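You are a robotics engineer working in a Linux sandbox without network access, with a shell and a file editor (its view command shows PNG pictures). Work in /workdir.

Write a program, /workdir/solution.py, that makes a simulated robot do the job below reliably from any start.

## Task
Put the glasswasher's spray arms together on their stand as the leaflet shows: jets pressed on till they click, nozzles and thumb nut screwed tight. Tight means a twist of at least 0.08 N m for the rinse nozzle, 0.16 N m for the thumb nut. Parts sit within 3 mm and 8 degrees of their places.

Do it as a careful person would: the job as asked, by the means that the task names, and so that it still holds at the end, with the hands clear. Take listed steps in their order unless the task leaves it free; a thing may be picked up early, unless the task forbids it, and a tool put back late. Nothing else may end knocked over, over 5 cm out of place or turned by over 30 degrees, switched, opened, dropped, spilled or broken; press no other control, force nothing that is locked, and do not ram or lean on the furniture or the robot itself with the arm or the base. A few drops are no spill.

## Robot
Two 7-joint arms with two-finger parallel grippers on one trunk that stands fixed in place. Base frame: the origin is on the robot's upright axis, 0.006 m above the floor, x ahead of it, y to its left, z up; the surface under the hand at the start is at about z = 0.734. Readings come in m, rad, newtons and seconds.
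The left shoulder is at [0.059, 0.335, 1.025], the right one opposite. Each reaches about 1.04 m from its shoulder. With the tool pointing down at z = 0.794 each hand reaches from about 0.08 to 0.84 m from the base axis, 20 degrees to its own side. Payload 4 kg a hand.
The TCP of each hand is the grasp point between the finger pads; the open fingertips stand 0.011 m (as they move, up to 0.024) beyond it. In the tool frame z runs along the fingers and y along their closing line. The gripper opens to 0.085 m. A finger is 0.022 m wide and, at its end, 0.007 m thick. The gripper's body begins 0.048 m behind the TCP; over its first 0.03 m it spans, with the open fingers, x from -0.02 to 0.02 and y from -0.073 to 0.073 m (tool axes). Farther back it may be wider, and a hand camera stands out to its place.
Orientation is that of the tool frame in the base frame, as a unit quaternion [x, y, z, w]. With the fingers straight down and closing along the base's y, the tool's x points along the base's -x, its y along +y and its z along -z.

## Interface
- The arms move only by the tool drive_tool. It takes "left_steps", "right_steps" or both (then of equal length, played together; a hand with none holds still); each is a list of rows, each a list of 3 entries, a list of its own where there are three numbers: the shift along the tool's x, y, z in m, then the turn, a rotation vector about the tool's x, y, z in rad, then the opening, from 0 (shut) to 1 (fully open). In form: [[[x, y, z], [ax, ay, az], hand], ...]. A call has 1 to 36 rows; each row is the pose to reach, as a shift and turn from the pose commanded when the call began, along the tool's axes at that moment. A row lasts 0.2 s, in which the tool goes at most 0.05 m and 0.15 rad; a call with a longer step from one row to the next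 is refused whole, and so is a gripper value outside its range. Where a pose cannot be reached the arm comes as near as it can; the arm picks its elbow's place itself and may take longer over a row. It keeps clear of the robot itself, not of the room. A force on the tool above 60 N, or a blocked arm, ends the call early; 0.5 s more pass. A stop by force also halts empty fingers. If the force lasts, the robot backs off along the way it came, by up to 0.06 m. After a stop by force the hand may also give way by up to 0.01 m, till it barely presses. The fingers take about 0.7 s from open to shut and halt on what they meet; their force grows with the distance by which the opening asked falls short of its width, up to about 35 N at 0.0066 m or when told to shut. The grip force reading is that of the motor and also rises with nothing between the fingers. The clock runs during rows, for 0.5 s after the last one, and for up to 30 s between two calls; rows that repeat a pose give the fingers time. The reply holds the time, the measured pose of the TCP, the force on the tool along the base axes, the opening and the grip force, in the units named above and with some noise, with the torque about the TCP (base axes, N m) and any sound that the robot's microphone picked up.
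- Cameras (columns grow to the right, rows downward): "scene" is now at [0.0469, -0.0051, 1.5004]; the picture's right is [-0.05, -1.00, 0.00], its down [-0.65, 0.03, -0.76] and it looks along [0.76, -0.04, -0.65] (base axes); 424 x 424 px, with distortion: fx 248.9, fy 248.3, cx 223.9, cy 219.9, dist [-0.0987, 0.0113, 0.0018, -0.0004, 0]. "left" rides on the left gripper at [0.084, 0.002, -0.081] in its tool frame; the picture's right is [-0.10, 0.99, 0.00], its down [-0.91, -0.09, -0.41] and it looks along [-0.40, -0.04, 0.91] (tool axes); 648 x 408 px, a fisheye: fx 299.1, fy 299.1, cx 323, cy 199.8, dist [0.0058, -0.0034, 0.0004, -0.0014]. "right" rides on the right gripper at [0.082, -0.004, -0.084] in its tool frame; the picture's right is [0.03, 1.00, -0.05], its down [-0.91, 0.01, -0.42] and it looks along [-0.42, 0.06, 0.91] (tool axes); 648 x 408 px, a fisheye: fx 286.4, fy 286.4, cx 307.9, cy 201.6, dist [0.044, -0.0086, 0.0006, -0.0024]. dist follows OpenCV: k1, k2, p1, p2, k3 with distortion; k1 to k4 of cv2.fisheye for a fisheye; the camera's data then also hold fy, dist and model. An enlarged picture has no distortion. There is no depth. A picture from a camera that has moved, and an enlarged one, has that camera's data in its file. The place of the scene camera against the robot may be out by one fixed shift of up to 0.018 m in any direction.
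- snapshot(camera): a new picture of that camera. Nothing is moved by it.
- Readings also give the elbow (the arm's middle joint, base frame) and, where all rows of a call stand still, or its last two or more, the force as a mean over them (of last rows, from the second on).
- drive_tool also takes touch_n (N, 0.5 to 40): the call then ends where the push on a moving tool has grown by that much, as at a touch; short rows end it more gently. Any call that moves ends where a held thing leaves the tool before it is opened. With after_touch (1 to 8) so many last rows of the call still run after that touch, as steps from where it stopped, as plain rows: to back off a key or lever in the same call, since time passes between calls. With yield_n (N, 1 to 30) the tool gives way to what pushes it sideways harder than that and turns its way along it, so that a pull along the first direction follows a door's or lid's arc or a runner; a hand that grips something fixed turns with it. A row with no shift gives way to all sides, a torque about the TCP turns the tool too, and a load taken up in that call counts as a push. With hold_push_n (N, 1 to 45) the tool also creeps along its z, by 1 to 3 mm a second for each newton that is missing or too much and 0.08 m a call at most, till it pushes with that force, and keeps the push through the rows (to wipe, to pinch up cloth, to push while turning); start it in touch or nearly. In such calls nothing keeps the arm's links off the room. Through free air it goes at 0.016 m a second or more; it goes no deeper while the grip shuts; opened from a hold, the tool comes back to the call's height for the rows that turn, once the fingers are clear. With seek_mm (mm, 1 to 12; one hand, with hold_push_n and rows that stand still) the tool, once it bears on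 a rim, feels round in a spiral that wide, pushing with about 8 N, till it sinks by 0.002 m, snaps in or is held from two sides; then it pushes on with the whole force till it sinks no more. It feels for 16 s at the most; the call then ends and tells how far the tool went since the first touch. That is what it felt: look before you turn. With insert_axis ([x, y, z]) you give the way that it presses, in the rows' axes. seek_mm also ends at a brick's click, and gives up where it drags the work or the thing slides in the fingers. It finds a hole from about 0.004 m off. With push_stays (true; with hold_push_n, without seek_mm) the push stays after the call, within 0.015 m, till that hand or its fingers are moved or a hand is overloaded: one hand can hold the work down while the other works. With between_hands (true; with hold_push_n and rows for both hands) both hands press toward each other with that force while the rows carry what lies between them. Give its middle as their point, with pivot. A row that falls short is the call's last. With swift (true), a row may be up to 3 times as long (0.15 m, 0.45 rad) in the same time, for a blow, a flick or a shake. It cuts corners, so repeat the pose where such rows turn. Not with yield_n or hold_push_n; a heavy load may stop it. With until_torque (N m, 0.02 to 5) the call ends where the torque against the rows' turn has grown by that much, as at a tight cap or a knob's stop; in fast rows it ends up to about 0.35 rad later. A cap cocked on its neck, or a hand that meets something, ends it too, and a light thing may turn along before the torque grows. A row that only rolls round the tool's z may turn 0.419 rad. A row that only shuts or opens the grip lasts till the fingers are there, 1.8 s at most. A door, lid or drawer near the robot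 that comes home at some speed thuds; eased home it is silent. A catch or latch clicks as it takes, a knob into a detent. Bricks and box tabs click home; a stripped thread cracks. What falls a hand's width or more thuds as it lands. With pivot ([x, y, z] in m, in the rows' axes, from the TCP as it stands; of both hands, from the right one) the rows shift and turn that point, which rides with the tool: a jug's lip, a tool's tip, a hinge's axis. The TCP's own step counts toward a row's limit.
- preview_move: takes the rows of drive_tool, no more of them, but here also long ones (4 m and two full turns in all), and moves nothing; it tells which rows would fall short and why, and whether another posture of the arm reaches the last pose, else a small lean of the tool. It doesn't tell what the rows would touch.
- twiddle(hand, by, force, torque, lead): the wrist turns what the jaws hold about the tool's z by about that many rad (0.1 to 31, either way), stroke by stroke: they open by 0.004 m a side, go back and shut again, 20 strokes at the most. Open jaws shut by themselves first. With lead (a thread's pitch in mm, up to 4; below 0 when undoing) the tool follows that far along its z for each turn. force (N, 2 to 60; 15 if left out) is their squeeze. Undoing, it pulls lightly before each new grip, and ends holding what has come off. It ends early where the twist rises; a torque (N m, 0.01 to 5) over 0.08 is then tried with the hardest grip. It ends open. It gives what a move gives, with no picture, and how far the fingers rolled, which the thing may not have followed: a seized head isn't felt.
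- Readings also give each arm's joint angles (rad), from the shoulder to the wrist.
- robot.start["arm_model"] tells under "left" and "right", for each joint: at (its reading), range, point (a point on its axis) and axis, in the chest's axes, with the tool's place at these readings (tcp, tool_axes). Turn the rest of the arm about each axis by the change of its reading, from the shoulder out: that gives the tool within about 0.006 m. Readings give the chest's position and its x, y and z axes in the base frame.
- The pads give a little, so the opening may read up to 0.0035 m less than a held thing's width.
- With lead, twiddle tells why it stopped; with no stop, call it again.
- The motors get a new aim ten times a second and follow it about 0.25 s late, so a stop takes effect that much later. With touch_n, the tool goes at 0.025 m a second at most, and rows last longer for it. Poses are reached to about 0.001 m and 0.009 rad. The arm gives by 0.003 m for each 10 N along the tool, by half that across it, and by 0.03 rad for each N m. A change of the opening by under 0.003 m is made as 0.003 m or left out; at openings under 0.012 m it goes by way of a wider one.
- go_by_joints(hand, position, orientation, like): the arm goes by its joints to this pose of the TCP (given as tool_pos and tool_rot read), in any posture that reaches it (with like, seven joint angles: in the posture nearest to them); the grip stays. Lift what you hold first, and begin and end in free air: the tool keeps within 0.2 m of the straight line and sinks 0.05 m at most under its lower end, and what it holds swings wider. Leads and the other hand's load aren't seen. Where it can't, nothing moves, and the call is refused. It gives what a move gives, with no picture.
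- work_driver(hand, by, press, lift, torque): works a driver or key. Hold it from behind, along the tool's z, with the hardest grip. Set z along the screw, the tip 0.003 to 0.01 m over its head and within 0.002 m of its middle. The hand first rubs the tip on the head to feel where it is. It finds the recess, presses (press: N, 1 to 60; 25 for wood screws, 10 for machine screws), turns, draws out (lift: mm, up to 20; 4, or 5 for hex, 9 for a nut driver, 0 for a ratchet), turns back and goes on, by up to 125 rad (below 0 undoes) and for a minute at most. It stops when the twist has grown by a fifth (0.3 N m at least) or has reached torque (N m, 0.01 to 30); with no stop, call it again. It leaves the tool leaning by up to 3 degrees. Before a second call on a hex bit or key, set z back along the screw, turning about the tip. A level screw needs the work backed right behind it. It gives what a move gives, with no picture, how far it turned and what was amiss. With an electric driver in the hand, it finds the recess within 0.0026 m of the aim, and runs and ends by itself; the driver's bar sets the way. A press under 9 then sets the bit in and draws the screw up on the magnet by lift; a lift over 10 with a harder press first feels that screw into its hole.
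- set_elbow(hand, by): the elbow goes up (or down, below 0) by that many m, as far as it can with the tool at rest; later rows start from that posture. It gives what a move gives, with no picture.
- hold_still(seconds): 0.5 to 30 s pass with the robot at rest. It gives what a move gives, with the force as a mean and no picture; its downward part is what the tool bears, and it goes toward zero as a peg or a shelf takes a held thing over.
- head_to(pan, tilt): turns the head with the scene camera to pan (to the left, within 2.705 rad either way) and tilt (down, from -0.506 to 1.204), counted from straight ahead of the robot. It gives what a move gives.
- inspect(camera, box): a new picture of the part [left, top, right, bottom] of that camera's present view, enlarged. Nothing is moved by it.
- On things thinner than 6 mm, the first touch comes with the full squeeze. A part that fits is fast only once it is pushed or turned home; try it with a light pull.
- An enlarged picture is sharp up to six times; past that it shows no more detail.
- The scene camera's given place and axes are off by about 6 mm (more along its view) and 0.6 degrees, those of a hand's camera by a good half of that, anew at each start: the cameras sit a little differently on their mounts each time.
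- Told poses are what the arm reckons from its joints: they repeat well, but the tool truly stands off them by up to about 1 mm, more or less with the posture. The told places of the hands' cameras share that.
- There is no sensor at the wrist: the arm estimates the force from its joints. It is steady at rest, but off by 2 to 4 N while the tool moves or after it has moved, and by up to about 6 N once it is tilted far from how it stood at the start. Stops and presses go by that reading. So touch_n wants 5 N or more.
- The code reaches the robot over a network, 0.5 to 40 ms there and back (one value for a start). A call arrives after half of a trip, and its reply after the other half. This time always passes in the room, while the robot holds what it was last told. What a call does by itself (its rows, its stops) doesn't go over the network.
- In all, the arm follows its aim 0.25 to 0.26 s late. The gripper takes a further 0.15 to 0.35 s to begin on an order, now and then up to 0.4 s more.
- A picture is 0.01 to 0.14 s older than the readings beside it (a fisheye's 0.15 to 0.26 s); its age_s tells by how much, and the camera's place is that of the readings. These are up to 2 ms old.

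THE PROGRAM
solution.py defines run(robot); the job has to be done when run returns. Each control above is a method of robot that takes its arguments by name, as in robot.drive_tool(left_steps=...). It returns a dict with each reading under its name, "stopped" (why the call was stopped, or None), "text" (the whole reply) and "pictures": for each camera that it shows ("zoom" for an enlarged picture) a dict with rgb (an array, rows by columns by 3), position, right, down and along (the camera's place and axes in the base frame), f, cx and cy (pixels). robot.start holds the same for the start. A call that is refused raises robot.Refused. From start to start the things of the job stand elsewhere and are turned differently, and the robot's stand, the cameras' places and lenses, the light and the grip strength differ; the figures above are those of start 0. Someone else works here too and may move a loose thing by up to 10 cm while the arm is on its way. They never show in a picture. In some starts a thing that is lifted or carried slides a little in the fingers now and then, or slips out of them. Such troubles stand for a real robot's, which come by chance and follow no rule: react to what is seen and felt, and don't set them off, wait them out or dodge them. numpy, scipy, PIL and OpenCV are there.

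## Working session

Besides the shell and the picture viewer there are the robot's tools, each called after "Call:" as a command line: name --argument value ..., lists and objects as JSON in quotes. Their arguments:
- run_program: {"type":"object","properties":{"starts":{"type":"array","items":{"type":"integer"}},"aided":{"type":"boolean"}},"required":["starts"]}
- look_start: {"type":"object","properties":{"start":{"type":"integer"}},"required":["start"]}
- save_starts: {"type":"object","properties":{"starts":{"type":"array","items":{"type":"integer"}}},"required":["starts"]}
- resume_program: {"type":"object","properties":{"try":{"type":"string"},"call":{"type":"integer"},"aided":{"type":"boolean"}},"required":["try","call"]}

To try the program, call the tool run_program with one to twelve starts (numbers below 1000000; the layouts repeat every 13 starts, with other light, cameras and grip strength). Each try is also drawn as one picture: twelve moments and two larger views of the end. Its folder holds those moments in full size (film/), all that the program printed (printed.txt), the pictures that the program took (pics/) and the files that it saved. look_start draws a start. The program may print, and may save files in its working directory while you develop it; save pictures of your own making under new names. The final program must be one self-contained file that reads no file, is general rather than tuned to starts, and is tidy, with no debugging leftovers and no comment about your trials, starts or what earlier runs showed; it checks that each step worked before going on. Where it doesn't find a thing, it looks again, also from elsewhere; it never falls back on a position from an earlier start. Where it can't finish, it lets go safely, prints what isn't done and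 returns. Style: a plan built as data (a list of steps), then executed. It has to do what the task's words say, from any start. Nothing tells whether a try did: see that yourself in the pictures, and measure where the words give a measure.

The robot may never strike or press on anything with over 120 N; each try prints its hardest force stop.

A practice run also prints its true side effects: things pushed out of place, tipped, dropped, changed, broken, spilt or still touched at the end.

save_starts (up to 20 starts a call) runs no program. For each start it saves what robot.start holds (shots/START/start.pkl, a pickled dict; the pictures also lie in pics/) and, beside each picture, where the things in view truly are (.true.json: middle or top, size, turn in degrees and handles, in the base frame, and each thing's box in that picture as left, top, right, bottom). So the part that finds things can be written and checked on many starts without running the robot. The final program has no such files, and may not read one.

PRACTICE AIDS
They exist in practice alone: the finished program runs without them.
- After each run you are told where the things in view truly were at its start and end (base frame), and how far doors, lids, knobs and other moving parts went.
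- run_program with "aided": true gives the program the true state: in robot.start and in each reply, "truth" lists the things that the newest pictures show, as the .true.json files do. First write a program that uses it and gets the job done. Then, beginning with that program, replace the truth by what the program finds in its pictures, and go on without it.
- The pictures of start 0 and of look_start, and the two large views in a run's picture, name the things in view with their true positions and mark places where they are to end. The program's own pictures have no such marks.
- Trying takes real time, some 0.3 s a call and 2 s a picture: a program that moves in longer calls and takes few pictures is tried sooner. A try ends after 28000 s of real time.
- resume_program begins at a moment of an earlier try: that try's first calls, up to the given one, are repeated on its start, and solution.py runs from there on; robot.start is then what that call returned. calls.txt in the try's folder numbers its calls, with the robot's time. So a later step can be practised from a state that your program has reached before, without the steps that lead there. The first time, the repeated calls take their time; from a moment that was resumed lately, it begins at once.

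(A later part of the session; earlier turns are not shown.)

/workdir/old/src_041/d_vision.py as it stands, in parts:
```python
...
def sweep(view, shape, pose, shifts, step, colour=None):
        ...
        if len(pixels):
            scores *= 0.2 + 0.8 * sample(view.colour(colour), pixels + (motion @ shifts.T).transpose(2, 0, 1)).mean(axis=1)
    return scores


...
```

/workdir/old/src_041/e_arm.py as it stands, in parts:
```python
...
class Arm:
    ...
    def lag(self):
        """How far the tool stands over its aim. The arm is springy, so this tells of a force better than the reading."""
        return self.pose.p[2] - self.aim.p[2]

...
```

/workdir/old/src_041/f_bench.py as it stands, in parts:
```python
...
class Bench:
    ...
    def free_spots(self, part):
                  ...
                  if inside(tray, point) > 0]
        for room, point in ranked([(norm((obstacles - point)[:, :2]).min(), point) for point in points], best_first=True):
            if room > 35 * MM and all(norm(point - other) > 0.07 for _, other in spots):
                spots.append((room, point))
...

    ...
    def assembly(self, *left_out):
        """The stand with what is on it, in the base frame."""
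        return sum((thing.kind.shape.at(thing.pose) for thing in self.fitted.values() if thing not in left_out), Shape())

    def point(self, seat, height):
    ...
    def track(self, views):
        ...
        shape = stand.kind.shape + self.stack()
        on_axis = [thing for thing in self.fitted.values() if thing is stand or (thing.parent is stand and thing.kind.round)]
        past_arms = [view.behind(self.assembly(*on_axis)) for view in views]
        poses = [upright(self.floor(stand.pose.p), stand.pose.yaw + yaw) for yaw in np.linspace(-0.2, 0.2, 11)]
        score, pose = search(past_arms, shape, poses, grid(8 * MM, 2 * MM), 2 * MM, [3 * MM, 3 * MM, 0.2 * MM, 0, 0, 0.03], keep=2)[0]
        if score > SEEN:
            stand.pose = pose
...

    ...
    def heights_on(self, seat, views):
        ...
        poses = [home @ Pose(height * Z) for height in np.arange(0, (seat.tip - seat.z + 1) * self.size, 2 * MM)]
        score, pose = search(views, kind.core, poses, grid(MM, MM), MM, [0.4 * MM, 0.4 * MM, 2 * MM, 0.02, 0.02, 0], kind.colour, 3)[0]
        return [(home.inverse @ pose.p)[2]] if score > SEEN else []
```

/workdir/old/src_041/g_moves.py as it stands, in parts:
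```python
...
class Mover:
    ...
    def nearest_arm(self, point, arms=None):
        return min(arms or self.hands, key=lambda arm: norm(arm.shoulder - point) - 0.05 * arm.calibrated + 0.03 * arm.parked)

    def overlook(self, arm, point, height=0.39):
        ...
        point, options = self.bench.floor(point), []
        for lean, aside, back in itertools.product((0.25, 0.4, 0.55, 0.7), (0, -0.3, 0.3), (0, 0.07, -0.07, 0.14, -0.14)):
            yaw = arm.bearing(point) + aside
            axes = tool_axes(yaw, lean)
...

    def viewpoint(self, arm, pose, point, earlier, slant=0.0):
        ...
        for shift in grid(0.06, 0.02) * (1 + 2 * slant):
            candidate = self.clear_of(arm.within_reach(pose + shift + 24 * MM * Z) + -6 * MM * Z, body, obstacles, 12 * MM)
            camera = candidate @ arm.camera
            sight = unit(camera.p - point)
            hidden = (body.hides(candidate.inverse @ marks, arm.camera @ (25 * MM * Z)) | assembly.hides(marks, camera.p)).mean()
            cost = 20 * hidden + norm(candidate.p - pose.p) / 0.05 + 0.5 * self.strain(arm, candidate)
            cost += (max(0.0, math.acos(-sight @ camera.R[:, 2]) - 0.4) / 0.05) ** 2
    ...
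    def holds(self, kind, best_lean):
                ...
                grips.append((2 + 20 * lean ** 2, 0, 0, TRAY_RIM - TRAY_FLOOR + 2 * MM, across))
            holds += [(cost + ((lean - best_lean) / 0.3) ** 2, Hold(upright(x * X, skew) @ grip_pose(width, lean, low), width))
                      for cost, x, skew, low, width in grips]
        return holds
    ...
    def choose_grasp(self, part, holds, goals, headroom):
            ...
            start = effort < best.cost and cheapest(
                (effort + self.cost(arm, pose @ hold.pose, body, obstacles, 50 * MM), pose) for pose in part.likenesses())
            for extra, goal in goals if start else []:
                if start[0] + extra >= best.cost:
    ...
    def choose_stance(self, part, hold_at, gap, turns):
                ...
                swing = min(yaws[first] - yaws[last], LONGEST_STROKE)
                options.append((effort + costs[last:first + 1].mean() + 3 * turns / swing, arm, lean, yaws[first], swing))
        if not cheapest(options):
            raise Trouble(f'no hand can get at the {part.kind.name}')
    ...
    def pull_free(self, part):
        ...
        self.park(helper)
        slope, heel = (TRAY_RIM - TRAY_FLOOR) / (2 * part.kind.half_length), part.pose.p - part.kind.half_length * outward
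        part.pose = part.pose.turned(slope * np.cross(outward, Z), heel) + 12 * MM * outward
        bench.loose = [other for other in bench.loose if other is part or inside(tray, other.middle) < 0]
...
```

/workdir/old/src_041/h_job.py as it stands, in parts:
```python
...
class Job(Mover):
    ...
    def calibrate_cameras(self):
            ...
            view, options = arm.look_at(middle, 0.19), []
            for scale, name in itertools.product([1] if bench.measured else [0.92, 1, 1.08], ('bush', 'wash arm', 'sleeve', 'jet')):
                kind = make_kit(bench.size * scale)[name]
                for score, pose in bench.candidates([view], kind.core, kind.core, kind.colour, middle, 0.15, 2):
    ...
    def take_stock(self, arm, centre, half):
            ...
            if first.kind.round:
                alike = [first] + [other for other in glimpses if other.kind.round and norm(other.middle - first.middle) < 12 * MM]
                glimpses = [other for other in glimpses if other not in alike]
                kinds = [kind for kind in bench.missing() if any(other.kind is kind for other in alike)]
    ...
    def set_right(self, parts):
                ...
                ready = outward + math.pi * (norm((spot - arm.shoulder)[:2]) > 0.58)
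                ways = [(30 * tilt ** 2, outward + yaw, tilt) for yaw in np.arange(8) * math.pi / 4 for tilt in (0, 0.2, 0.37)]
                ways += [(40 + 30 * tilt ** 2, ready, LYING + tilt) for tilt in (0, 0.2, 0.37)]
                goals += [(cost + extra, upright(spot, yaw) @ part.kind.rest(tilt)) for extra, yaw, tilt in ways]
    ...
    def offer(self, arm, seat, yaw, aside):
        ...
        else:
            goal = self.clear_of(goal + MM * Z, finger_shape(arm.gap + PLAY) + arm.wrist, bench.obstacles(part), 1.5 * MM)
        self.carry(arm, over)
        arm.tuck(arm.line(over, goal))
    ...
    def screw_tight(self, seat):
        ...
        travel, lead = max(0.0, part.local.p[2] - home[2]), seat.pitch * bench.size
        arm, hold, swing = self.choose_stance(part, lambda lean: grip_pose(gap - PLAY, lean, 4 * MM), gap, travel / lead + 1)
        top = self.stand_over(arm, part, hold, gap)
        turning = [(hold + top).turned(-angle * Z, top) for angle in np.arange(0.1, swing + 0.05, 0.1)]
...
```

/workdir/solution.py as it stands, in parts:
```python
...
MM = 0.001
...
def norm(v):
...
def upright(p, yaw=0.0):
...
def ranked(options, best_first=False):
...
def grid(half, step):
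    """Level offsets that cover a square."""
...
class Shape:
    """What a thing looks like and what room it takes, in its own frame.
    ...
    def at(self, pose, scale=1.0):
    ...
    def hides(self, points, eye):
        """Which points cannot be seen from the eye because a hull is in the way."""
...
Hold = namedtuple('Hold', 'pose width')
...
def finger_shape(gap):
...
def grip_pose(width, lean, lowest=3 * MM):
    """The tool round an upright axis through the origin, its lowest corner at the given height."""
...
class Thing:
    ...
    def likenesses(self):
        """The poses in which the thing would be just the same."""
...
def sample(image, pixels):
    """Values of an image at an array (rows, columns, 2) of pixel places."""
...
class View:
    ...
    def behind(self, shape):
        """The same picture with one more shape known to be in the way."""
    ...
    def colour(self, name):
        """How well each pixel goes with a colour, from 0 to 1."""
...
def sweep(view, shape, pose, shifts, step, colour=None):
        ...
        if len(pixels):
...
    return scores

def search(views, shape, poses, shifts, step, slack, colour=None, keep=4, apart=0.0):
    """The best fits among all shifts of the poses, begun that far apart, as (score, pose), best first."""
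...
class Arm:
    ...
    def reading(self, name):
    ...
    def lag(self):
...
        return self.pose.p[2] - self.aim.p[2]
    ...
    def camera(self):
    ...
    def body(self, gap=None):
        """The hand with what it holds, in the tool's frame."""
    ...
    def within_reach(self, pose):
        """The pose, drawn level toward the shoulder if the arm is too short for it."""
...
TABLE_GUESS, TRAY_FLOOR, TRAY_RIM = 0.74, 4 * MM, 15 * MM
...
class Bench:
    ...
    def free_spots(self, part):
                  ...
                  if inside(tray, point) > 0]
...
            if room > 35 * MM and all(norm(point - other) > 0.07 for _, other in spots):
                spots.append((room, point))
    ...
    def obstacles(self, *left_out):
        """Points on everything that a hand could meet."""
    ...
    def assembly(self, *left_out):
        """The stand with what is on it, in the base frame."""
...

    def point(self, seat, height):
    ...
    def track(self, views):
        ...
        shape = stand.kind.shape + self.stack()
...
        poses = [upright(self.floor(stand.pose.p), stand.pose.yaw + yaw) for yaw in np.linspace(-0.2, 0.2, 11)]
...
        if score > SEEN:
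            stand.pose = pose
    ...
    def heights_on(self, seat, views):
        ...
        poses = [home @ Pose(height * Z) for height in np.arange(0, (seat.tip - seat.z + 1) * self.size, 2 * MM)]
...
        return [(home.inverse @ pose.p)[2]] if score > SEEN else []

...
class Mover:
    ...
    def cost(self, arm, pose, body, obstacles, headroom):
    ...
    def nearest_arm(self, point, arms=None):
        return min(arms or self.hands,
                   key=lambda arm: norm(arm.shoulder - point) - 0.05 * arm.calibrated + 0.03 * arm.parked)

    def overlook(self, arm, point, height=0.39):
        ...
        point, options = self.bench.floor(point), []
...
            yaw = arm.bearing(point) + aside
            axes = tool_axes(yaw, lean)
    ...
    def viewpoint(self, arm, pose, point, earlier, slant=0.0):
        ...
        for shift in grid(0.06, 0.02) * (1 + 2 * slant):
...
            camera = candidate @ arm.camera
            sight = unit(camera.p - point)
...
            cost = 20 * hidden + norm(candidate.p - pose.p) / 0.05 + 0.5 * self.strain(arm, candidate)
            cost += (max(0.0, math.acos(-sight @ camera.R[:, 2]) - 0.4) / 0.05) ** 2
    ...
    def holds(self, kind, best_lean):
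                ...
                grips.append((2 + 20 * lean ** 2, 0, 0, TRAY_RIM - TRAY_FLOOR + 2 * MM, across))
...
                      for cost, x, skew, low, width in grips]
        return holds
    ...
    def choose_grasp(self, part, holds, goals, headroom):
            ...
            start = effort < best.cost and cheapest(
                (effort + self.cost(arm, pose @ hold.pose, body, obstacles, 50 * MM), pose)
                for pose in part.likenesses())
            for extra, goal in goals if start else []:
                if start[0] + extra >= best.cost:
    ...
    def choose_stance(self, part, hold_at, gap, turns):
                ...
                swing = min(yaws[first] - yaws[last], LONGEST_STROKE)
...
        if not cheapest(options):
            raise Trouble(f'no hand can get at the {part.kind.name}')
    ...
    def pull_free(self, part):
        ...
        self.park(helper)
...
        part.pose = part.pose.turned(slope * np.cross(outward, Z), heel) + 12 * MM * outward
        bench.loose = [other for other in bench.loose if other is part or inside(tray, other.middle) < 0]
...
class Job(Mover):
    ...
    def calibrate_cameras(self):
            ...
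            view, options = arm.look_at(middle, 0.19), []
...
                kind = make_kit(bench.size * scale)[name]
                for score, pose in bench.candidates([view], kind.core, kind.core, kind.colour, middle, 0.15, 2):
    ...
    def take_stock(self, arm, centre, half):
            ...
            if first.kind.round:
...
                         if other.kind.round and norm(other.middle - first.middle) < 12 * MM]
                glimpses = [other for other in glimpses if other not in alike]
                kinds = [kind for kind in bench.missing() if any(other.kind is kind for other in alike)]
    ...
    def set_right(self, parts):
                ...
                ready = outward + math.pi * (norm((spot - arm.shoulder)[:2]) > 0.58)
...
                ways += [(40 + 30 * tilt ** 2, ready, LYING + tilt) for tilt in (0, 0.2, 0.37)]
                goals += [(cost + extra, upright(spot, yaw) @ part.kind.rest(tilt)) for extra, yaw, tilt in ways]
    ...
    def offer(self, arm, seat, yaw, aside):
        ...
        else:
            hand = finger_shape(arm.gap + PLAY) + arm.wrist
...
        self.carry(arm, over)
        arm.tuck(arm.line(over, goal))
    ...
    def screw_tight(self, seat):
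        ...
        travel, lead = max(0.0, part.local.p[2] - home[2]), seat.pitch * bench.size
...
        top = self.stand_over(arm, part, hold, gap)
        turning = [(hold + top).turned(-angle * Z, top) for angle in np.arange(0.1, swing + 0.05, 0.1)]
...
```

```bash
cd /workdir && diff -rq src old/src_041; python3 - <<'E'
import sys; sys.path.insert(0,'tmp')
from ed import *
ed('d_vision',"""            scores *= 0.2 + 0.8 * sample(view.colour(colour), pixels + (motion @ shifts.T).transpose(2, 0, 1)).mean(axis=1)
""","""            paint = sample(view.colour(colour), pixels + (motion @ shifts.T).transpose(2, 0, 1))
            scores *= 0.2 + 0.8 * paint.mean(axis=1)
""")
ed('e_arm','"""How far the tool stands over its aim. The arm is springy, so this tells of a force better than the reading."""',
 '"""How far the tool stands over its aim. The arm is springy, so this is a good measure of force."""')
ed('f_bench',"""        for room, point in ranked([(norm((obstacles - point)[:, :2]).min(), point) for point in points], best_first=True):
""","""        rooms = [norm((obstacles - point)[:, :2]).min() for point in points]
        for room, point in ranked(zip(rooms, points), best_first=True):
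""",
"""        return sum((thing.kind.shape.at(thing.pose) for thing in self.fitted.values() if thing not in left_out), Shape())
""","""        things = [thing for thing in self.fitted.values() if thing not in left_out]
        return sum((thing.kind.shape.at(thing.pose) for thing in things), Shape())
""",
"""        on_axis = [thing for thing in self.fitted.values() if thing is stand or (thing.parent is stand and thing.kind.round)]
        past_arms = [view.behind(self.assembly(*on_axis)) for view in views]
""","""        on_axis = [thing for thing in self.fitted.values() if thing.parent is stand and thing.kind.round]
        past_arms = [view.behind(self.assembly(stand, *on_axis)) for view in views]
""",
"""        score, pose = search(past_arms, shape, poses, grid(8 * MM, 2 * MM), 2 * MM, [3 * MM, 3 * MM, 0.2 * MM, 0, 0, 0.03], keep=2)[0]
""","""        slack = [3 * MM, 3 * MM, 0.2 * MM, 0, 0, 0.03]
        score, pose = search(past_arms, shape, poses, grid(8 * MM, 2 * MM), 2 * MM, slack, keep=2)[0]
""",
"""        score, pose = search(views, kind.core, poses, grid(MM, MM), MM, [0.4 * MM, 0.4 * MM, 2 * MM, 0.02, 0.02, 0], kind.colour, 3)[0]
""","""        slack = [0.4 * MM, 0.4 * MM, 2 * MM, 0.02, 0.02, 0]
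        score, pose = search(views, kind.core, poses, grid(MM, MM), MM, slack, kind.colour, 3)[0]
""")
ed('g_moves',"""        return min(arms or self.hands, key=lambda arm: norm(arm.shoulder - point) - 0.05 * arm.calibrated + 0.03 * arm.parked)
""","""        return min(arms or self.hands,
                   key=lambda arm: norm(arm.shoulder - point) - 0.05 * arm.calibrated + 0.03 * arm.parked)
""",
"""        for lean, aside, back in itertools.product((0.25, 0.4, 0.55, 0.7), (0, -0.3, 0.3), (0, 0.07, -0.07, 0.14, -0.14)):
""","""        leans, asides, backs = (0.25, 0.4, 0.55, 0.7), (0, -0.3, 0.3), (0, 0.07, -0.07, 0.14, -0.14)
        for lean, aside, back in itertools.product(leans, asides, backs):
""",
"""            candidate = self.clear_of(arm.within_reach(pose + shift + 24 * MM * Z) + -6 * MM * Z, body, obstacles, 12 * MM)
""","""            reached = arm.within_reach(pose + shift + 24 * MM * Z)
            candidate = self.clear_of(reached + -6 * MM * Z, body, obstacles, 12 * MM)
""",
"""            hidden = (body.hides(candidate.inverse @ marks, arm.camera @ (25 * MM * Z)) | assembly.hides(marks, camera.p)).mean()
""","""            behind_hand = body.hides(candidate.inverse @ marks, arm.camera @ (25 * MM * Z))
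            hidden = (behind_hand | assembly.hides(marks, camera.p)).mean()
""",
"""            holds += [(cost + ((lean - best_lean) / 0.3) ** 2, Hold(upright(x * X, skew) @ grip_pose(width, lean, low), width))
""","""            awkward = ((lean - best_lean) / 0.3) ** 2
            holds += [(cost + awkward, Hold(upright(x * X, skew) @ grip_pose(width, lean, low), width))
""",
"""                (effort + self.cost(arm, pose @ hold.pose, body, obstacles, 50 * MM), pose) for pose in part.likenesses())
""","""                (effort + self.cost(arm, pose @ hold.pose, body, obstacles, 50 * MM), pose)
                for pose in part.likenesses())
""",
"""                options.append((effort + costs[last:first + 1].mean() + 3 * turns / swing, arm, lean, yaws[first], swing))
""","""                cost = effort + costs[last:first + 1].mean() + 3 * turns / swing
                options.append((cost, arm, lean, yaws[first], swing))
""",
"""        slope, heel = (TRAY_RIM - TRAY_FLOOR) / (2 * part.kind.half_length), part.pose.p - part.kind.half_length * outward
""","""        slope = (TRAY_RIM - TRAY_FLOOR) / (2 * part.kind.half_length)
        heel = part.pose.p - part.kind.half_length * outward
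""")
ed('h_job',"""            for scale, name in itertools.product([1] if bench.measured else [0.92, 1, 1.08], ('bush', 'wash arm', 'sleeve', 'jet')):
""","""            scales = [1] if bench.measured else [0.92, 1, 1.08]
            for scale, name in itertools.product(scales, ('bush', 'wash arm', 'sleeve', 'jet')):
""",
"""                alike = [first] + [other for other in glimpses if other.kind.round and norm(other.middle - first.middle) < 12 * MM]
""","""                alike = [other for other in [first] + glimpses
                         if other.kind.round and norm(other.middle - first.middle) < 12 * MM]
""",
"""                ways = [(30 * tilt ** 2, outward + yaw, tilt) for yaw in np.arange(8) * math.pi / 4 for tilt in (0, 0.2, 0.37)]
""","""                ways = [(30 * tilt ** 2, outward + i * math.pi / 4, tilt) for i in range(8) for tilt in (0, 0.2, 0.37)]
""",
"""            goal = self.clear_of(goal + MM * Z, finger_shape(arm.gap + PLAY) + arm.wrist, bench.obstacles(part), 1.5 * MM)
""","""            hand = finger_shape(arm.gap + PLAY) + arm.wrist
            goal = self.clear_of(goal + MM * Z, hand, bench.obstacles(part), 1.5 * MM)
""",
"""        arm, hold, swing = self.choose_stance(part, lambda lean: grip_pose(gap - PLAY, lean, 4 * MM), gap, travel / lead + 1)
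""","""        turns = travel / lead + 1
        arm, hold, swing = self.choose_stance(part, lambda lean: grip_pose(gap - PLAY, lean, 4 * MM), gap, turns)
""")
E
./build.py final; awk 'length>120{print FILENAME":"FNR": "length}' solution.py
```

```text
2246 lines
```

Call:
run_program --starts '[40,41,42,43,44,45,46,47,48,49,50,51]'

```text
start 40: the program ran to its end; ended at 1279 s after 598 calls; force stops 0; side effects: none; picture: runs/042_start40/film.png
truly, at the start (base frame, m): spindle stand middle [0.724, -0.079, 0.812], turned -85.0 degrees; bearing bush middle [0.556, -0.307, 0.759], turned 52.0 degrees; wash arm middle [0.679, 0.3, 0.765], turned 169.0 degrees; spacer sleeve middle [0.727, -0.329, 0.767], turned -76.0 degrees; rinse arm middle [0.694, -0.472, 0.763], turned -172.0 degrees; bearing bush middle [0.554, -0.382, 0.759], turned -163.0 degrees; wash jet middle [0.763, 0.207, 0.761], turned -121.0 degrees; wash jet middle [0.671, -0.36, 0.761], turned -62.0 degrees; wash jet middle [0.648, 0.17, 0.761], turned 170.0 degrees; wash jet middle [0.758, 0.141, 0.761], turned 121.0 degrees; rinse nozzle middle [0.658, -0.294, 0.762], turned -162.0 degrees; rinse nozzle middle [0.633, 0.232, 0.762], turned -63.0 degrees; thumb nut middle [0.717, -0.388, 0.762], turned -127.0 degrees; parts tray middle [0.68, -0.388, 0.756], turned -84.0 degrees; parts tray middle [0.694, 0.234, 0.756], turned -94.0 degrees
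truly, at the end (base frame, m): spindle stand middle [0.724, -0.079, 0.812], turned -85.0 degrees; bearing bush middle [0.724, -0.079, 0.856], turned 31.0 degrees; wash arm middle [0.724, -0.079, 0.794], turned 96.0 degrees; spacer sleeve middle [0.724, -0.079, 0.817], turned -47.0 degrees; rinse arm middle [0.724, -0.079, 0.841], turned -174.0 degrees; bearing bush middle [0.724, -0.079, 0.775], turned -144.0 degrees; wash jet middle [0.718, -0.019, 0.807], turned -128.0 degrees; wash jet middle [0.735, -0.189, 0.807], turned -88.0 degrees; wash jet middle [0.73, -0.139, 0.807], turned 161.0 degrees; wash jet middle [0.713, 0.032, 0.807], turned 131.0 degrees; rinse nozzle middle [0.636, -0.087, 0.854], turned 13.0 degrees; rinse nozzle middle [0.811, -0.07, 0.854], turned 16.0 degrees; thumb nut middle [0.724, -0.079, 0.873], turned -157.0 degrees
The spray arms are assembled.

start 41: the program ran to its end; ended at 1266 s after 603 calls; force stops 0; side effects: none; picture: runs/042_start41/film.png
truly, at the start (base frame, m): spindle stand middle [0.699, -0.029, 0.809], turned -96.0 degrees; bearing bush middle [0.786, -0.261, 0.751], turned 75.0 degrees; wash arm middle [0.677, 0.295, 0.758], turned -180.0 degrees; spacer sleeve middle [0.78, -0.196, 0.759], turned 161.0 degrees; rinse arm middle [0.757, -0.384, 0.755], turned -162.0 degrees; bearing bush middle [0.644, -0.327, 0.751], turned 173.0 degrees; wash jet middle [0.732, 0.211, 0.753], turned -114.0 degrees; wash jet middle [0.664, 0.201, 0.753], turned -167.0 degrees; wash jet middle [0.658, 0.124, 0.753], turned 74.0 degrees; wash jet middle [0.755, 0.113, 0.753], turned -55.0 degrees; rinse nozzle middle [0.693, -0.198, 0.755], turned 6.0 degrees; rinse nozzle middle [0.719,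 -0.267, 0.755], turned 52.0 degrees; thumb nut middle [0.614, -0.203, 0.754], turned 109.0 degrees; parts tray middle [0.694, 0.22, 0.747], turned -94.0 degrees; parts tray middle [0.753, -0.29, 0.747], turned -79.0 degrees
truly, at the end (base frame, m): spindle stand middle [0.699, -0.029, 0.809], turned -96.0 degrees; bearing bush middle [0.699, -0.029, 0.858], turned 96.0 degrees; wash arm middle [0.699, -0.03, 0.789], turned 83.0 degrees; spacer sleeve middle [0.699, -0.029, 0.815], turned 176.0 degrees; rinse arm middle [0.699, -0.029, 0.842], turned 173.0 degrees; bearing bush middle [0.699, -0.029, 0.768], turned -163.0 degrees; wash jet middle [0.708, 0.036, 0.804], turned -140.0 degrees; wash jet middle [0.683, -0.151, 0.804], turned 166.0 degrees; wash jet middle [0.69, -0.095, 0.804], turned 5.0 degrees; wash jet middle [0.715, 0.092, 0.804], turned -77.0 degrees; rinse nozzle middle [0.603, -0.018, 0.856], turned -82.0 degrees; rinse nozzle middle [0.795, -0.041, 0.856], turned 70.0 degrees; thumb nut middle [0.699, -0.029, 0.877], turned 96.0 degrees
screw nozzle 1 tight: the wash arm cannot be made out on the stand
put on the upper bush: the bush is no longer between the fingers
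The spray arms are assembled.

start 42: the program ran to its end; ended at 1362 s after 645 calls; force stops 0; side effects: none; picture: runs/042_start42/film.png
truly, at the start (base frame, m): spindle stand middle [0.726, -0.132, 0.816], turned -104.0 degrees; bearing bush middle [0.763, -0.37, 0.758], turned -75.0 degrees; wash arm middle [0.699, 0.249, 0.764], turned -158.0 degrees; spacer sleeve middle [0.751, -0.295, 0.766], turned -79.0 degrees; rinse arm middle [0.685, -0.453, 0.762], turned -163.0 degrees; bearing bush middle [0.572, -0.381, 0.758], turned 18.0 degrees; wash jet middle [0.754, 0.162, 0.76], turned -138.0 degrees; wash jet middle [0.641, 0.174, 0.76], turned 94.0 degrees; wash jet middle [0.66, -0.29, 0.76], turned -46.0 degrees; wash jet middle [0.783, 0.104, 0.76], turned -23.0 degrees; rinse nozzle middle [0.683, 0.087, 0.761], turned -134.0 degrees; rinse nozzle middle [0.654, -0.38, 0.761], turned 88.0 degrees; thumb nut middle [0.56, -0.328, 0.761], turned 61.0 degrees; parts tray middle [0.687, -0.391, 0.753], turned -88.0 degrees; parts tray middle [0.704, 0.187, 0.753], turned -87.0 degrees
truly, at the end (base frame, m): spindle stand middle [0.726, -0.132, 0.816], turned -104.0 degrees; bearing bush middle [0.726, -0.132, 0.865], turned -58.0 degrees; wash arm middle [0.726, -0.132, 0.796], turned -104.0 degrees; spacer sleeve middle [0.726, -0.133, 0.822], turned -27.0 degrees; rinse arm middle [0.726, -0.133, 0.849], turned 162.0 degrees; bearing bush middle [0.726, -0.132, 0.775], turned 82.0 degrees; wash jet middle [0.709, -0.196, 0.811], turned -139.0 degrees; wash jet middle [0.742, -0.068, 0.811], turned 81.0 degrees; wash jet middle [0.757, -0.013, 0.811], turned -29.0 degrees; wash jet middle [0.695, -0.251,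 0.811], turned -61.0 degrees; rinse nozzle middle [0.633, -0.103, 0.863], turned 6.0 degrees; rinse nozzle middle [0.818, -0.162, 0.863], turned -122.0 degrees; thumb nut middle [0.726, -0.132, 0.884], turned 8.0 degrees
The spray arms are assembled.

start 43: the program ran to its end; ended at 1266 s after 601 calls; force stops 0; side effects: none; picture: runs/042_start43/film.png
truly, at the start (base frame, m): spindle stand middle [0.687, -0.054, 0.795], turned -105.0 degrees; bearing bush middle [0.606, -0.309, 0.741], turned -108.0 degrees; wash arm middle [0.651, 0.363, 0.747], turned 168.0 degrees; spacer sleeve middle [0.782, -0.233, 0.748], turned -94.0 degrees; rinse arm middle [0.696, -0.418, 0.745], turned -172.0 degrees; bearing bush middle [0.79, -0.322, 0.741], turned 117.0 degrees; wash jet middle [0.729, 0.288, 0.743], turned 176.0 degrees; wash jet middle [0.644, 0.277, 0.743], turned -27.0 degrees; wash jet middle [0.704, -0.23, 0.743], turned 47.0 degrees; wash jet middle [0.651, 0.243, 0.743], turned 158.0 degrees; rinse nozzle middle [0.702, -0.318, 0.744], turned -124.0 degrees; rinse nozzle middle [0.755, 0.237, 0.744], turned -82.0 degrees; thumb nut middle [0.596, -0.231, 0.744], turned -4.0 degrees; parts tray middle [0.719, -0.333, 0.737], turned -92.0 degrees; parts tray middle [0.672, 0.312, 0.737], turned -81.0 degrees
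truly, at the end (base frame, m): spindle stand middle [0.687, -0.054, 0.795], turned -105.0 degrees; bearing bush middle [0.687, -0.054, 0.757], turned -92.0 degrees; wash arm middle [0.687, -0.054, 0.776], turned 74.0 degrees; spacer sleeve middle [0.687, -0.054, 0.801], turned -122.0 degrees; rinse arm middle [0.687, -0.054, 0.825], turned 164.0 degrees; bearing bush middle [0.687, -0.054, 0.841], turned 133.0 degrees; wash jet middle [0.704, 0.005, 0.79], turned 129.0 degrees; wash jet middle [0.655, -0.164, 0.79], turned -12.0 degrees; wash jet middle [0.718, 0.056, 0.79], turned 152.0 degrees; wash jet middle [0.669, -0.114, 0.79], turned 165.0 degrees; rinse nozzle middle [0.774, -0.079, 0.838], turned 6.0 degrees; rinse nozzle middle [0.6, -0.028, 0.838], turned 10.0 degrees; thumb nut middle [0.687, -0.054, 0.858], turned 153.0 degrees; parts tray middle [0.672, 0.312, 0.737], turned -81.0 degrees
put on nozzle 2: the nozzle is not where it was seen
The spray arms are assembled.

start 44: the program ran to its end; ended at 1367 s after 660 calls; force stops 0; side effects: none; picture: runs/042_start44/film.png
truly, at the start (base frame, m): spindle stand middle [0.715, 0.01, 0.815], turned -116.0 degrees; bearing bush middle [0.744, -0.304, 0.76], turned -177.0 degrees; wash arm middle [0.693, 0.401, 0.766], turned -179.0 degrees; spacer sleeve middle [0.743, -0.249, 0.768], turned -36.0 degrees; rinse arm middle [0.671, -0.402, 0.764], turned 179.0 degrees; bearing bush middle [0.593, -0.321, 0.76], turned 163.0 degrees; wash jet middle [0.766, 0.305, 0.762], turned -108.0 degrees; wash jet middle [0.668, 0.269, 0.762], turned 126.0 degrees; wash jet middle [0.648, 0.228, 0.762], turned 131.0 degrees; wash jet middle [0.661, -0.328, 0.762], turned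 23.0 degrees; rinse nozzle middle [0.681, -0.227, 0.764], turned -7.0 degrees; rinse nozzle middle [0.758, 0.2, 0.764], turned -11.0 degrees; thumb nut middle [0.57, -0.215, 0.763], turned -39.0 degrees; parts tray middle [0.699, 0.314, 0.757], turned -88.0 degrees; parts tray middle [0.692, -0.314, 0.757], turned -92.0 degrees
truly, at the end (base frame, m): spindle stand middle [0.715, 0.01, 0.815], turned -116.0 degrees; bearing bush middle [0.715, 0.01, 0.862], turned -156.0 degrees; wash arm middle [0.715, 0.01, 0.796], turned -116.0 degrees; spacer sleeve middle [0.715, 0.009, 0.821], turned 20.0 degrees; rinse arm middle [0.715, 0.01, 0.846], turned 154.0 degrees; bearing bush middle [0.715, 0.009, 0.776], turned -148.0 degrees; wash jet middle [0.665, -0.095, 0.81], turned -167.0 degrees; wash jet middle [0.743, 0.067, 0.81], turned 69.0 degrees; wash jet middle [0.766, 0.115, 0.81], turned 136.0 degrees; wash jet middle [0.688, -0.047, 0.81], turned 28.0 degrees; rinse nozzle middle [0.798, -0.03, 0.859], turned -6.0 degrees; rinse nozzle middle [0.632, 0.049, 0.859], turned 63.0 degrees; thumb nut middle [0.715, 0.01, 0.879], turned 5.0 degrees
The spray arms are assembled.

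start 45: the program ran to its end; ended at 1296 s after 621 calls; force stops 0; side effects: none; picture: runs/042_start45/film.png
truly, at the start (base frame, m): spindle stand middle [0.721, -0.096, 0.812], turned -104.0 degrees; bearing bush middle [0.608, -0.265, 0.755], turned 136.0 degrees; wash arm middle [0.745, 0.321, 0.761], turned 177.0 degrees; spacer sleeve middle [0.779, -0.279, 0.763], turned 143.0 degrees; rinse arm middle [0.702, -0.455, 0.759], turned -17.0 degrees; bearing bush middle [0.574, -0.344, 0.755], turned 22.0 degrees; wash jet middle [0.776, 0.183, 0.757], turned 38.0 degrees; wash jet middle [0.68, 0.204, 0.757], turned 150.0 degrees; wash jet middle [0.648, 0.143, 0.757], turned -47.0 degrees; wash jet middle [0.79, 0.132, 0.757], turned -93.0 degrees; rinse nozzle middle [0.652, -0.301, 0.758], turned 34.0 degrees; rinse nozzle middle [0.667, -0.366, 0.758], turned -19.0 degrees; thumb nut middle [0.734, -0.371, 0.758], turned 137.0 degrees; parts tray middle [0.695, -0.382, 0.751], turned -97.0 degrees
truly, at the end (base frame, m): spindle stand middle [0.721, -0.096, 0.812], turned -104.0 degrees; bearing bush middle [0.721, -0.096, 0.859], turned 143.0 degrees; wash arm middle [0.721, -0.097, 0.792], turned 77.0 degrees; spacer sleeve middle [0.721, -0.097, 0.818], turned 135.0 degrees; rinse arm middle [0.721, -0.097, 0.844], turned -14.0 degrees; bearing bush middle [0.721, -0.097, 0.772], turned 69.0 degrees; wash jet middle [0.735, -0.034, 0.807], turned 10.0 degrees; wash jet middle [0.707, -0.16, 0.807], turned 149.0 degrees; wash jet middle [0.695, -0.213, 0.807], turned -76.0 degrees; wash jet middle [0.747, 0.019, 0.807], turned -71.0 degrees; rinse nozzle middle [0.813, -0.119, 0.857], turned 4.0 degrees; rinse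 nozzle middle [0.63, -0.075, 0.857], turned -84.0 degrees; thumb nut middle [0.721, -0.096, 0.878], turned 3.0 degrees
put on the upper bush: the bush is not where it was seen
The spray arms are assembled.

start 46: the program ran to its end; ended at 1524 s after 736 calls; force stops 0; side effects: none; picture: runs/042_start46/film.png
truly, at the start (base frame, m): spindle stand middle [0.725, -0.052, 0.813], turned -127.0 degrees; bearing bush middle [0.593, -0.318, 0.752], turned 69.0 degrees; wash arm middle [0.654, 0.292, 0.759], turned 14.0 degrees; spacer sleeve middle [0.749, -0.329, 0.761], turned 24.0 degrees; rinse arm middle [0.706, -0.442, 0.756], turned -170.0 degrees; bearing bush middle [0.613, -0.408, 0.752], turned 134.0 degrees; wash jet middle [0.751, 0.182, 0.754], turned -77.0 degrees; wash jet middle [0.637, 0.196, 0.754], turned 175.0 degrees; wash jet middle [0.67, 0.144, 0.754], turned -168.0 degrees; wash jet middle [0.752, 0.136, 0.754], turned 82.0 degrees; rinse nozzle middle [0.657, -0.314, 0.756], turned -36.0 degrees; rinse nozzle middle [0.673, -0.393, 0.756], turned -6.0 degrees; thumb nut middle [0.755, -0.387, 0.755], turned -107.0 degrees; parts tray middle [0.711, -0.389, 0.748], turned -87.0 degrees; parts tray middle [0.684, 0.206, 0.748], turned -71.0 degrees
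truly, at the end (base frame, m): spindle stand middle [0.725, -0.052, 0.813], turned -127.0 degrees; bearing bush middle [0.726, -0.052, 0.865], turned 77.0 degrees; wash arm middle [0.726, -0.052, 0.792], turned 51.0 degrees; spacer sleeve middle [0.725, -0.052, 0.82], turned 59.0 degrees; rinse arm middle [0.725, -0.052, 0.847], turned 141.0 degrees; bearing bush middle [0.725, -0.052, 0.77], turned 170.0 degrees; wash jet middle [0.682, -0.105, 0.808], turned -72.0 degrees; wash jet middle [0.807, 0.048, 0.808], turned -174.0 degrees; wash jet middle [0.77, 0.002, 0.808], turned 155.0 degrees; wash jet middle [0.644, -0.151, 0.808], turned 80.0 degrees; rinse nozzle middle [0.804, -0.117, 0.862], turned -29.0 degrees; rinse nozzle middle [0.646, 0.012, 0.862], turned 62.0 degrees; thumb nut middle [0.725, -0.052, 0.884], turned 52.0 degrees
The spray arms are assembled.

start 47: the program ran to its end; ended at 1949 s after 1006 calls; force stops 0; side effects: none; picture: runs/042_start47/film.png
truly, at the start (base frame, m): spindle stand middle [0.632, -0.458, 0.816], turned -121.0 degrees; bearing bush middle [0.326, -0.554, 0.76], turned 180.0 degrees; wash arm middle [0.834, -0.162, 0.766], turned 146.0 degrees; spacer sleeve middle [0.446, -0.627, 0.768], turned 122.0 degrees; rinse arm middle [0.318, -0.724, 0.764], turned 162.0 degrees; bearing bush middle [0.405, -0.698, 0.76], turned 115.0 degrees; wash jet middle [0.805, -0.271, 0.762], turned -43.0 degrees; wash jet middle [0.348, -0.643, 0.762], turned 55.0 degrees; wash jet middle [0.377, -0.572, 0.762], turned -118.0 degrees; wash jet middle [0.78, -0.297, 0.762], turned -126.0 degrees; rinse nozzle middle [0.748, -0.17, 0.763], turned 153.0 degrees; thumb nut middle [0.281, -0.606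, 0.763], turned -39.0 degrees; parts tray middle [0.375, -0.667, 0.756], turned -125.0 degrees
truly, at the end (base frame, m): spindle stand middle [0.632, -0.458, 0.816], turned -121.0 degrees; bearing bush middle [0.632, -0.458, 0.862], turned -154.0 degrees; wash arm middle [0.632, -0.457, 0.797], turned -124.0 degrees; spacer sleeve middle [0.632, -0.458, 0.821], turned 145.0 degrees; rinse arm middle [0.631, -0.458, 0.847], turned 146.0 degrees; bearing bush middle [0.632, -0.458, 0.777], turned -174.0 degrees; wash jet middle [0.667, -0.405, 0.811], turned -15.0 degrees; wash jet middle [0.597, -0.51, 0.811], turned 104.0 degrees; wash jet middle [0.567, -0.555, 0.811], turned -122.0 degrees; wash jet middle [0.697, -0.36, 0.811], turned -143.0 degrees; rinse nozzle middle [0.709, -0.51, 0.86], turned -98.0 degrees; rinse nozzle middle [0.554, -0.407, 0.86], turned 86.0 degrees; thumb nut middle [0.632, -0.458, 0.88], turned -150.0 degrees; parts tray middle [0.375, -0.667, 0.756], turned -125.0 degrees
calibrate the hand cameras: a tray is not where it was seen
calibrate the hand cameras: a tray is not where it was seen
click on jet 1: the jet is no longer between the fingers
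click on jet 1: the jet is no longer between the fingers
click on jet 4: no hand can take a jet to its place
click on jet 4: no hand can take a jet to its place
click on jet 4: no hand can take a jet to its place
The spray arms are assembled.

start 48: the program ran to its end; ended at 1310 s after 613 calls; force stops 0; side effects: none; picture: runs/042_start48/film.png
truly, at the start (base frame, m): spindle stand middle [0.568, -0.441, 0.808], turned -153.0 degrees; bearing bush middle [0.308, -0.529, 0.75], turned -92.0 degrees; wash arm middle [0.836, -0.176, 0.757], turned 126.0 degrees; spacer sleeve middle [0.421, -0.673, 0.758], turned 140.0 degrees; rinse arm middle [0.277, -0.725, 0.754], turned 141.0 degrees; bearing bush middle [0.248, -0.599, 0.75], turned 55.0 degrees; wash jet middle [0.761, -0.234, 0.752], turned -30.0 degrees; wash jet middle [0.713, -0.27, 0.752], turned -96.0 degrees; wash jet middle [0.759, -0.307, 0.752], turned 161.0 degrees; rinse nozzle middle [0.347, -0.596, 0.754], turned -46.0 degrees; rinse nozzle middle [0.338, -0.653, 0.754], turned 2.0 degrees; thumb nut middle [0.373, -0.692, 0.753], turned 158.0 degrees; glasswasher arm set leaflet middle [0.653, -0.775, 0.872], turned -134.0 degrees; parts tray middle [0.334, -0.679, 0.746], turned -131.0 degrees
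truly, at the end (base frame, m): spindle stand middle [0.568, -0.441, 0.808], turned -153.0 degrees; bearing bush middle [0.568, -0.441, 0.856], turned -47.0 degrees; wash arm middle [0.568, -0.44, 0.788], turned -153.0 degrees; spacer sleeve middle [0.568, -0.441, 0.814], turned 137.0 degrees; rinse arm middle [0.568, -0.441, 0.84], turned 117.0 degrees; wash jet middle [0.46, -0.496, 0.803], turned -18.0 degrees; wash jet middle [0.51, -0.47, 0.803], turned -77.0 degrees; wash jet middle [0.676, -0.385, 0.803], turned -69.0 degrees; wash jet middle [0.627, -0.41, 0.803], turned 158.0 degrees; rinse nozzle middle [0.524, -0.355, 0.854], turned 14.0 degrees; rinse nozzle middle [0.611, -0.526, 0.854], turned 87.0 degrees; thumb nut middle [0.568, -0.441, 0.875], turned 139.0 degrees; parts tray middle [0.334, -0.679, 0.746], turned -131.0 degrees
put on nozzle 2: the wash arm cannot be made out on the stand
put on nozzle 2: the wash arm cannot be made out on the stand
The spray arms are assembled.

start 49: the program ran to its end; ended at 1141 s after 533 calls; force stops 0; side effects: none; picture: runs/042_start49/film.png
truly, at the start (base frame, m): spindle stand middle [0.606, -0.483, 0.811], turned -96.0 degrees; bearing bush middle [0.306, -0.553, 0.755], turned 7.0 degrees; wash arm middle [0.854, -0.155, 0.761], turned 166.0 degrees; spacer sleeve middle [0.48, -0.628, 0.763], turned -60.0 degrees; rinse arm middle [0.327, -0.739, 0.759], turned 153.0 degrees; bearing bush middle [0.445, -0.697, 0.755], turned 103.0 degrees; wash jet middle [0.726, -0.238, 0.757], turned -38.0 degrees; wash jet middle [0.75, -0.185, 0.757], turned -94.0 degrees; wash jet middle [0.347, -0.657, 0.757], turned 39.0 degrees; wash jet middle [0.385, -0.593, 0.757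], turned 41.0 degrees; rinse nozzle middle [0.82, -0.276, 0.758], turned -92.0 degrees; rinse nozzle middle [0.869, -0.226, 0.758], turned 95.0 degrees; thumb nut middle [0.302, -0.613, 0.758], turned -35.0 degrees; parts tray middle [0.381, -0.679, 0.751], turned -122.0 degrees; parts tray middle [0.811, -0.2, 0.751], turned -120.0 degrees
truly, at the end (base frame, m): spindle stand middle [0.605, -0.483, 0.811], turned -96.0 degrees; bearing bush middle [0.606, -0.483, 0.857], turned 15.0 degrees; wash arm middle [0.605, -0.483, 0.791], turned 82.0 degrees; spacer sleeve middle [0.606, -0.484, 0.816], turned 19.0 degrees; rinse arm middle [0.606, -0.483, 0.842], turned 172.0 degrees; bearing bush middle [0.605, -0.483, 0.771], turned 126.0 degrees; wash jet middle [0.614, -0.421, 0.806], turned -93.0 degrees; wash jet middle [0.622, -0.368, 0.806], turned -101.0 degrees; wash jet middle [0.597, -0.546, 0.806], turned 105.0 degrees; wash jet middle [0.589, -0.599, 0.806], turned 48.0 degrees; rinse nozzle middle [0.698, -0.497, 0.855], turned -136.0 degrees; rinse nozzle middle [0.514, -0.47, 0.855], turned 54.0 degrees; thumb nut middle [0.605, -0.483, 0.875], turned 12.0 degrees; parts tray middle [0.381, -0.679, 0.751], turned -122.0 degrees
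The spray arms are assembled.

start 50: the program ran to its end; ended at 1275 s after 621 calls; force stops 0; side effects: none; picture: runs/042_start50/film.png
truly, at the start (base frame, m): spindle stand middle [0.707, -0.096, 0.811], turned -95.0 degrees; bearing bush middle [0.519, -0.38, 0.755], turned -100.0 degrees; wash arm middle [0.699, 0.233, 0.761], turned -20.0 degrees; spacer sleeve middle [0.681, -0.335, 0.763], turned -3.0 degrees; rinse arm middle [0.625, -0.508, 0.759], turned -177.0 degrees; bearing bush middle [0.671, -0.412, 0.755], turned 157.0 degrees; wash jet middle [0.742, 0.149, 0.757], turned 22.0 degrees; wash jet middle [0.667, 0.169, 0.757], turned 156.0 degrees; wash jet middle [0.633, -0.415, 0.757], turned -41.0 degrees; wash jet middle [0.657, 0.092, 0.757], turned 106.0 degrees; rinse nozzle middle [0.609, -0.331, 0.758], turned -129.0 degrees; rinse nozzle middle [0.767, 0.048, 0.758], turned 165.0 degrees; thumb nut middle [0.539, -0.425, 0.758], turned 59.0 degrees; parts tray middle [0.635, -0.435, 0.751], turned -86.0 degrees; parts tray middle [0.711, 0.158, 0.751], turned -93.0 degrees
truly, at the end (base frame, m): spindle stand middle [0.706, -0.096, 0.811], turned -95.0 degrees; bearing bush middle [0.707, -0.096, 0.859], turned -77.0 degrees; wash arm middle [0.707, -0.096, 0.792], turned -96.0 degrees; spacer sleeve middle [0.707, -0.096, 0.817], turned 24.0 degrees; rinse arm middle [0.707, -0.096, 0.843], turned 172.0 degrees; bearing bush middle [0.707, -0.096, 0.772], turned -161.0 degrees; wash jet middle [0.72, 0.022, 0.806], turned 17.0 degrees; wash jet middle [0.714, -0.032, 0.806], turned 134.0 degrees; wash jet middle [0.694, -0.214, 0.806], turned -62.0 degrees; wash jet middle [0.7, -0.16,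 0.806], turned 92.0 degrees; rinse nozzle middle [0.8, -0.109, 0.856], turned 2.0 degrees; rinse nozzle middle [0.614, -0.083, 0.856], turned -92.0 degrees; thumb nut middle [0.706, -0.096, 0.877], turned -80.0 degrees; parts tray middle [0.635, -0.435, 0.751], turned -86.0 degrees
The spray arms are assembled.

start 51: the program ran to its end; ended at 1299 s after 620 calls; force stops 0; side effects: none; picture: runs/042_start51/film.png
truly, at the start (base frame, m): spindle stand middle [0.72, -0.136, 0.804], turned -116.0 degrees; bearing bush middle [0.558, -0.362, 0.747], turned 103.0 degrees; wash arm middle [0.7, 0.218, 0.754], turned -167.0 degrees; spacer sleeve middle [0.757, -0.324, 0.755], turned -144.0 degrees; rinse arm middle [0.624, -0.499, 0.751], turned -3.0 degrees; bearing bush middle [0.713, -0.409, 0.747], turned -29.0 degrees; wash jet middle [0.646, -0.326, 0.749], turned 116.0 degrees; wash jet middle [0.663, 0.111, 0.749], turned 62.0 degrees; wash jet middle [0.628, -0.38, 0.749], turned 15.0 degrees; wash jet middle [0.784, 0.042, 0.749], turned 170.0 degrees; rinse nozzle middle [0.784, 0.143, 0.751], turned -112.0 degrees; rinse nozzle middle [0.693, 0.068, 0.751], turned -49.0 degrees; thumb nut middle [0.545, -0.303, 0.75], turned 155.0 degrees; parts tray middle [0.663, -0.407, 0.743], turned -103.0 degrees
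truly, at the end (base frame, m): spindle stand middle [0.72, -0.136, 0.804], turned -117.0 degrees; bearing bush middle [0.719, -0.135, 0.764], turned 150.0 degrees; wash arm middle [0.72, -0.135, 0.785], turned -116.0 degrees; spacer sleeve middle [0.72, -0.136, 0.81], turned -135.0 degrees; rinse arm middle [0.719, -0.136, 0.836], turned -28.0 degrees; bearing bush middle [0.72, -0.135, 0.852], turned -25.0 degrees; wash jet middle [0.748, -0.077, 0.799], turned 148.0 degrees; wash jet middle [0.691, -0.194, 0.799], turned 37.0 degrees; wash jet middle [0.772, -0.027, 0.799], turned 19.0 degrees; wash jet middle [0.667, -0.243, 0.799], turned 160.0 degrees; rinse nozzle middle [0.635, -0.091, 0.85], turned 121.0 degrees; rinse nozzle middle [0.803, -0.18, 0.85], turned 164.0 degrees; thumb nut middle [0.72, -0.136, 0.87], turned 131.0 degrees; parts tray middle [0.663, -0.407, 0.743], turned -103.0 degrees
The spray arms are assembled.
```

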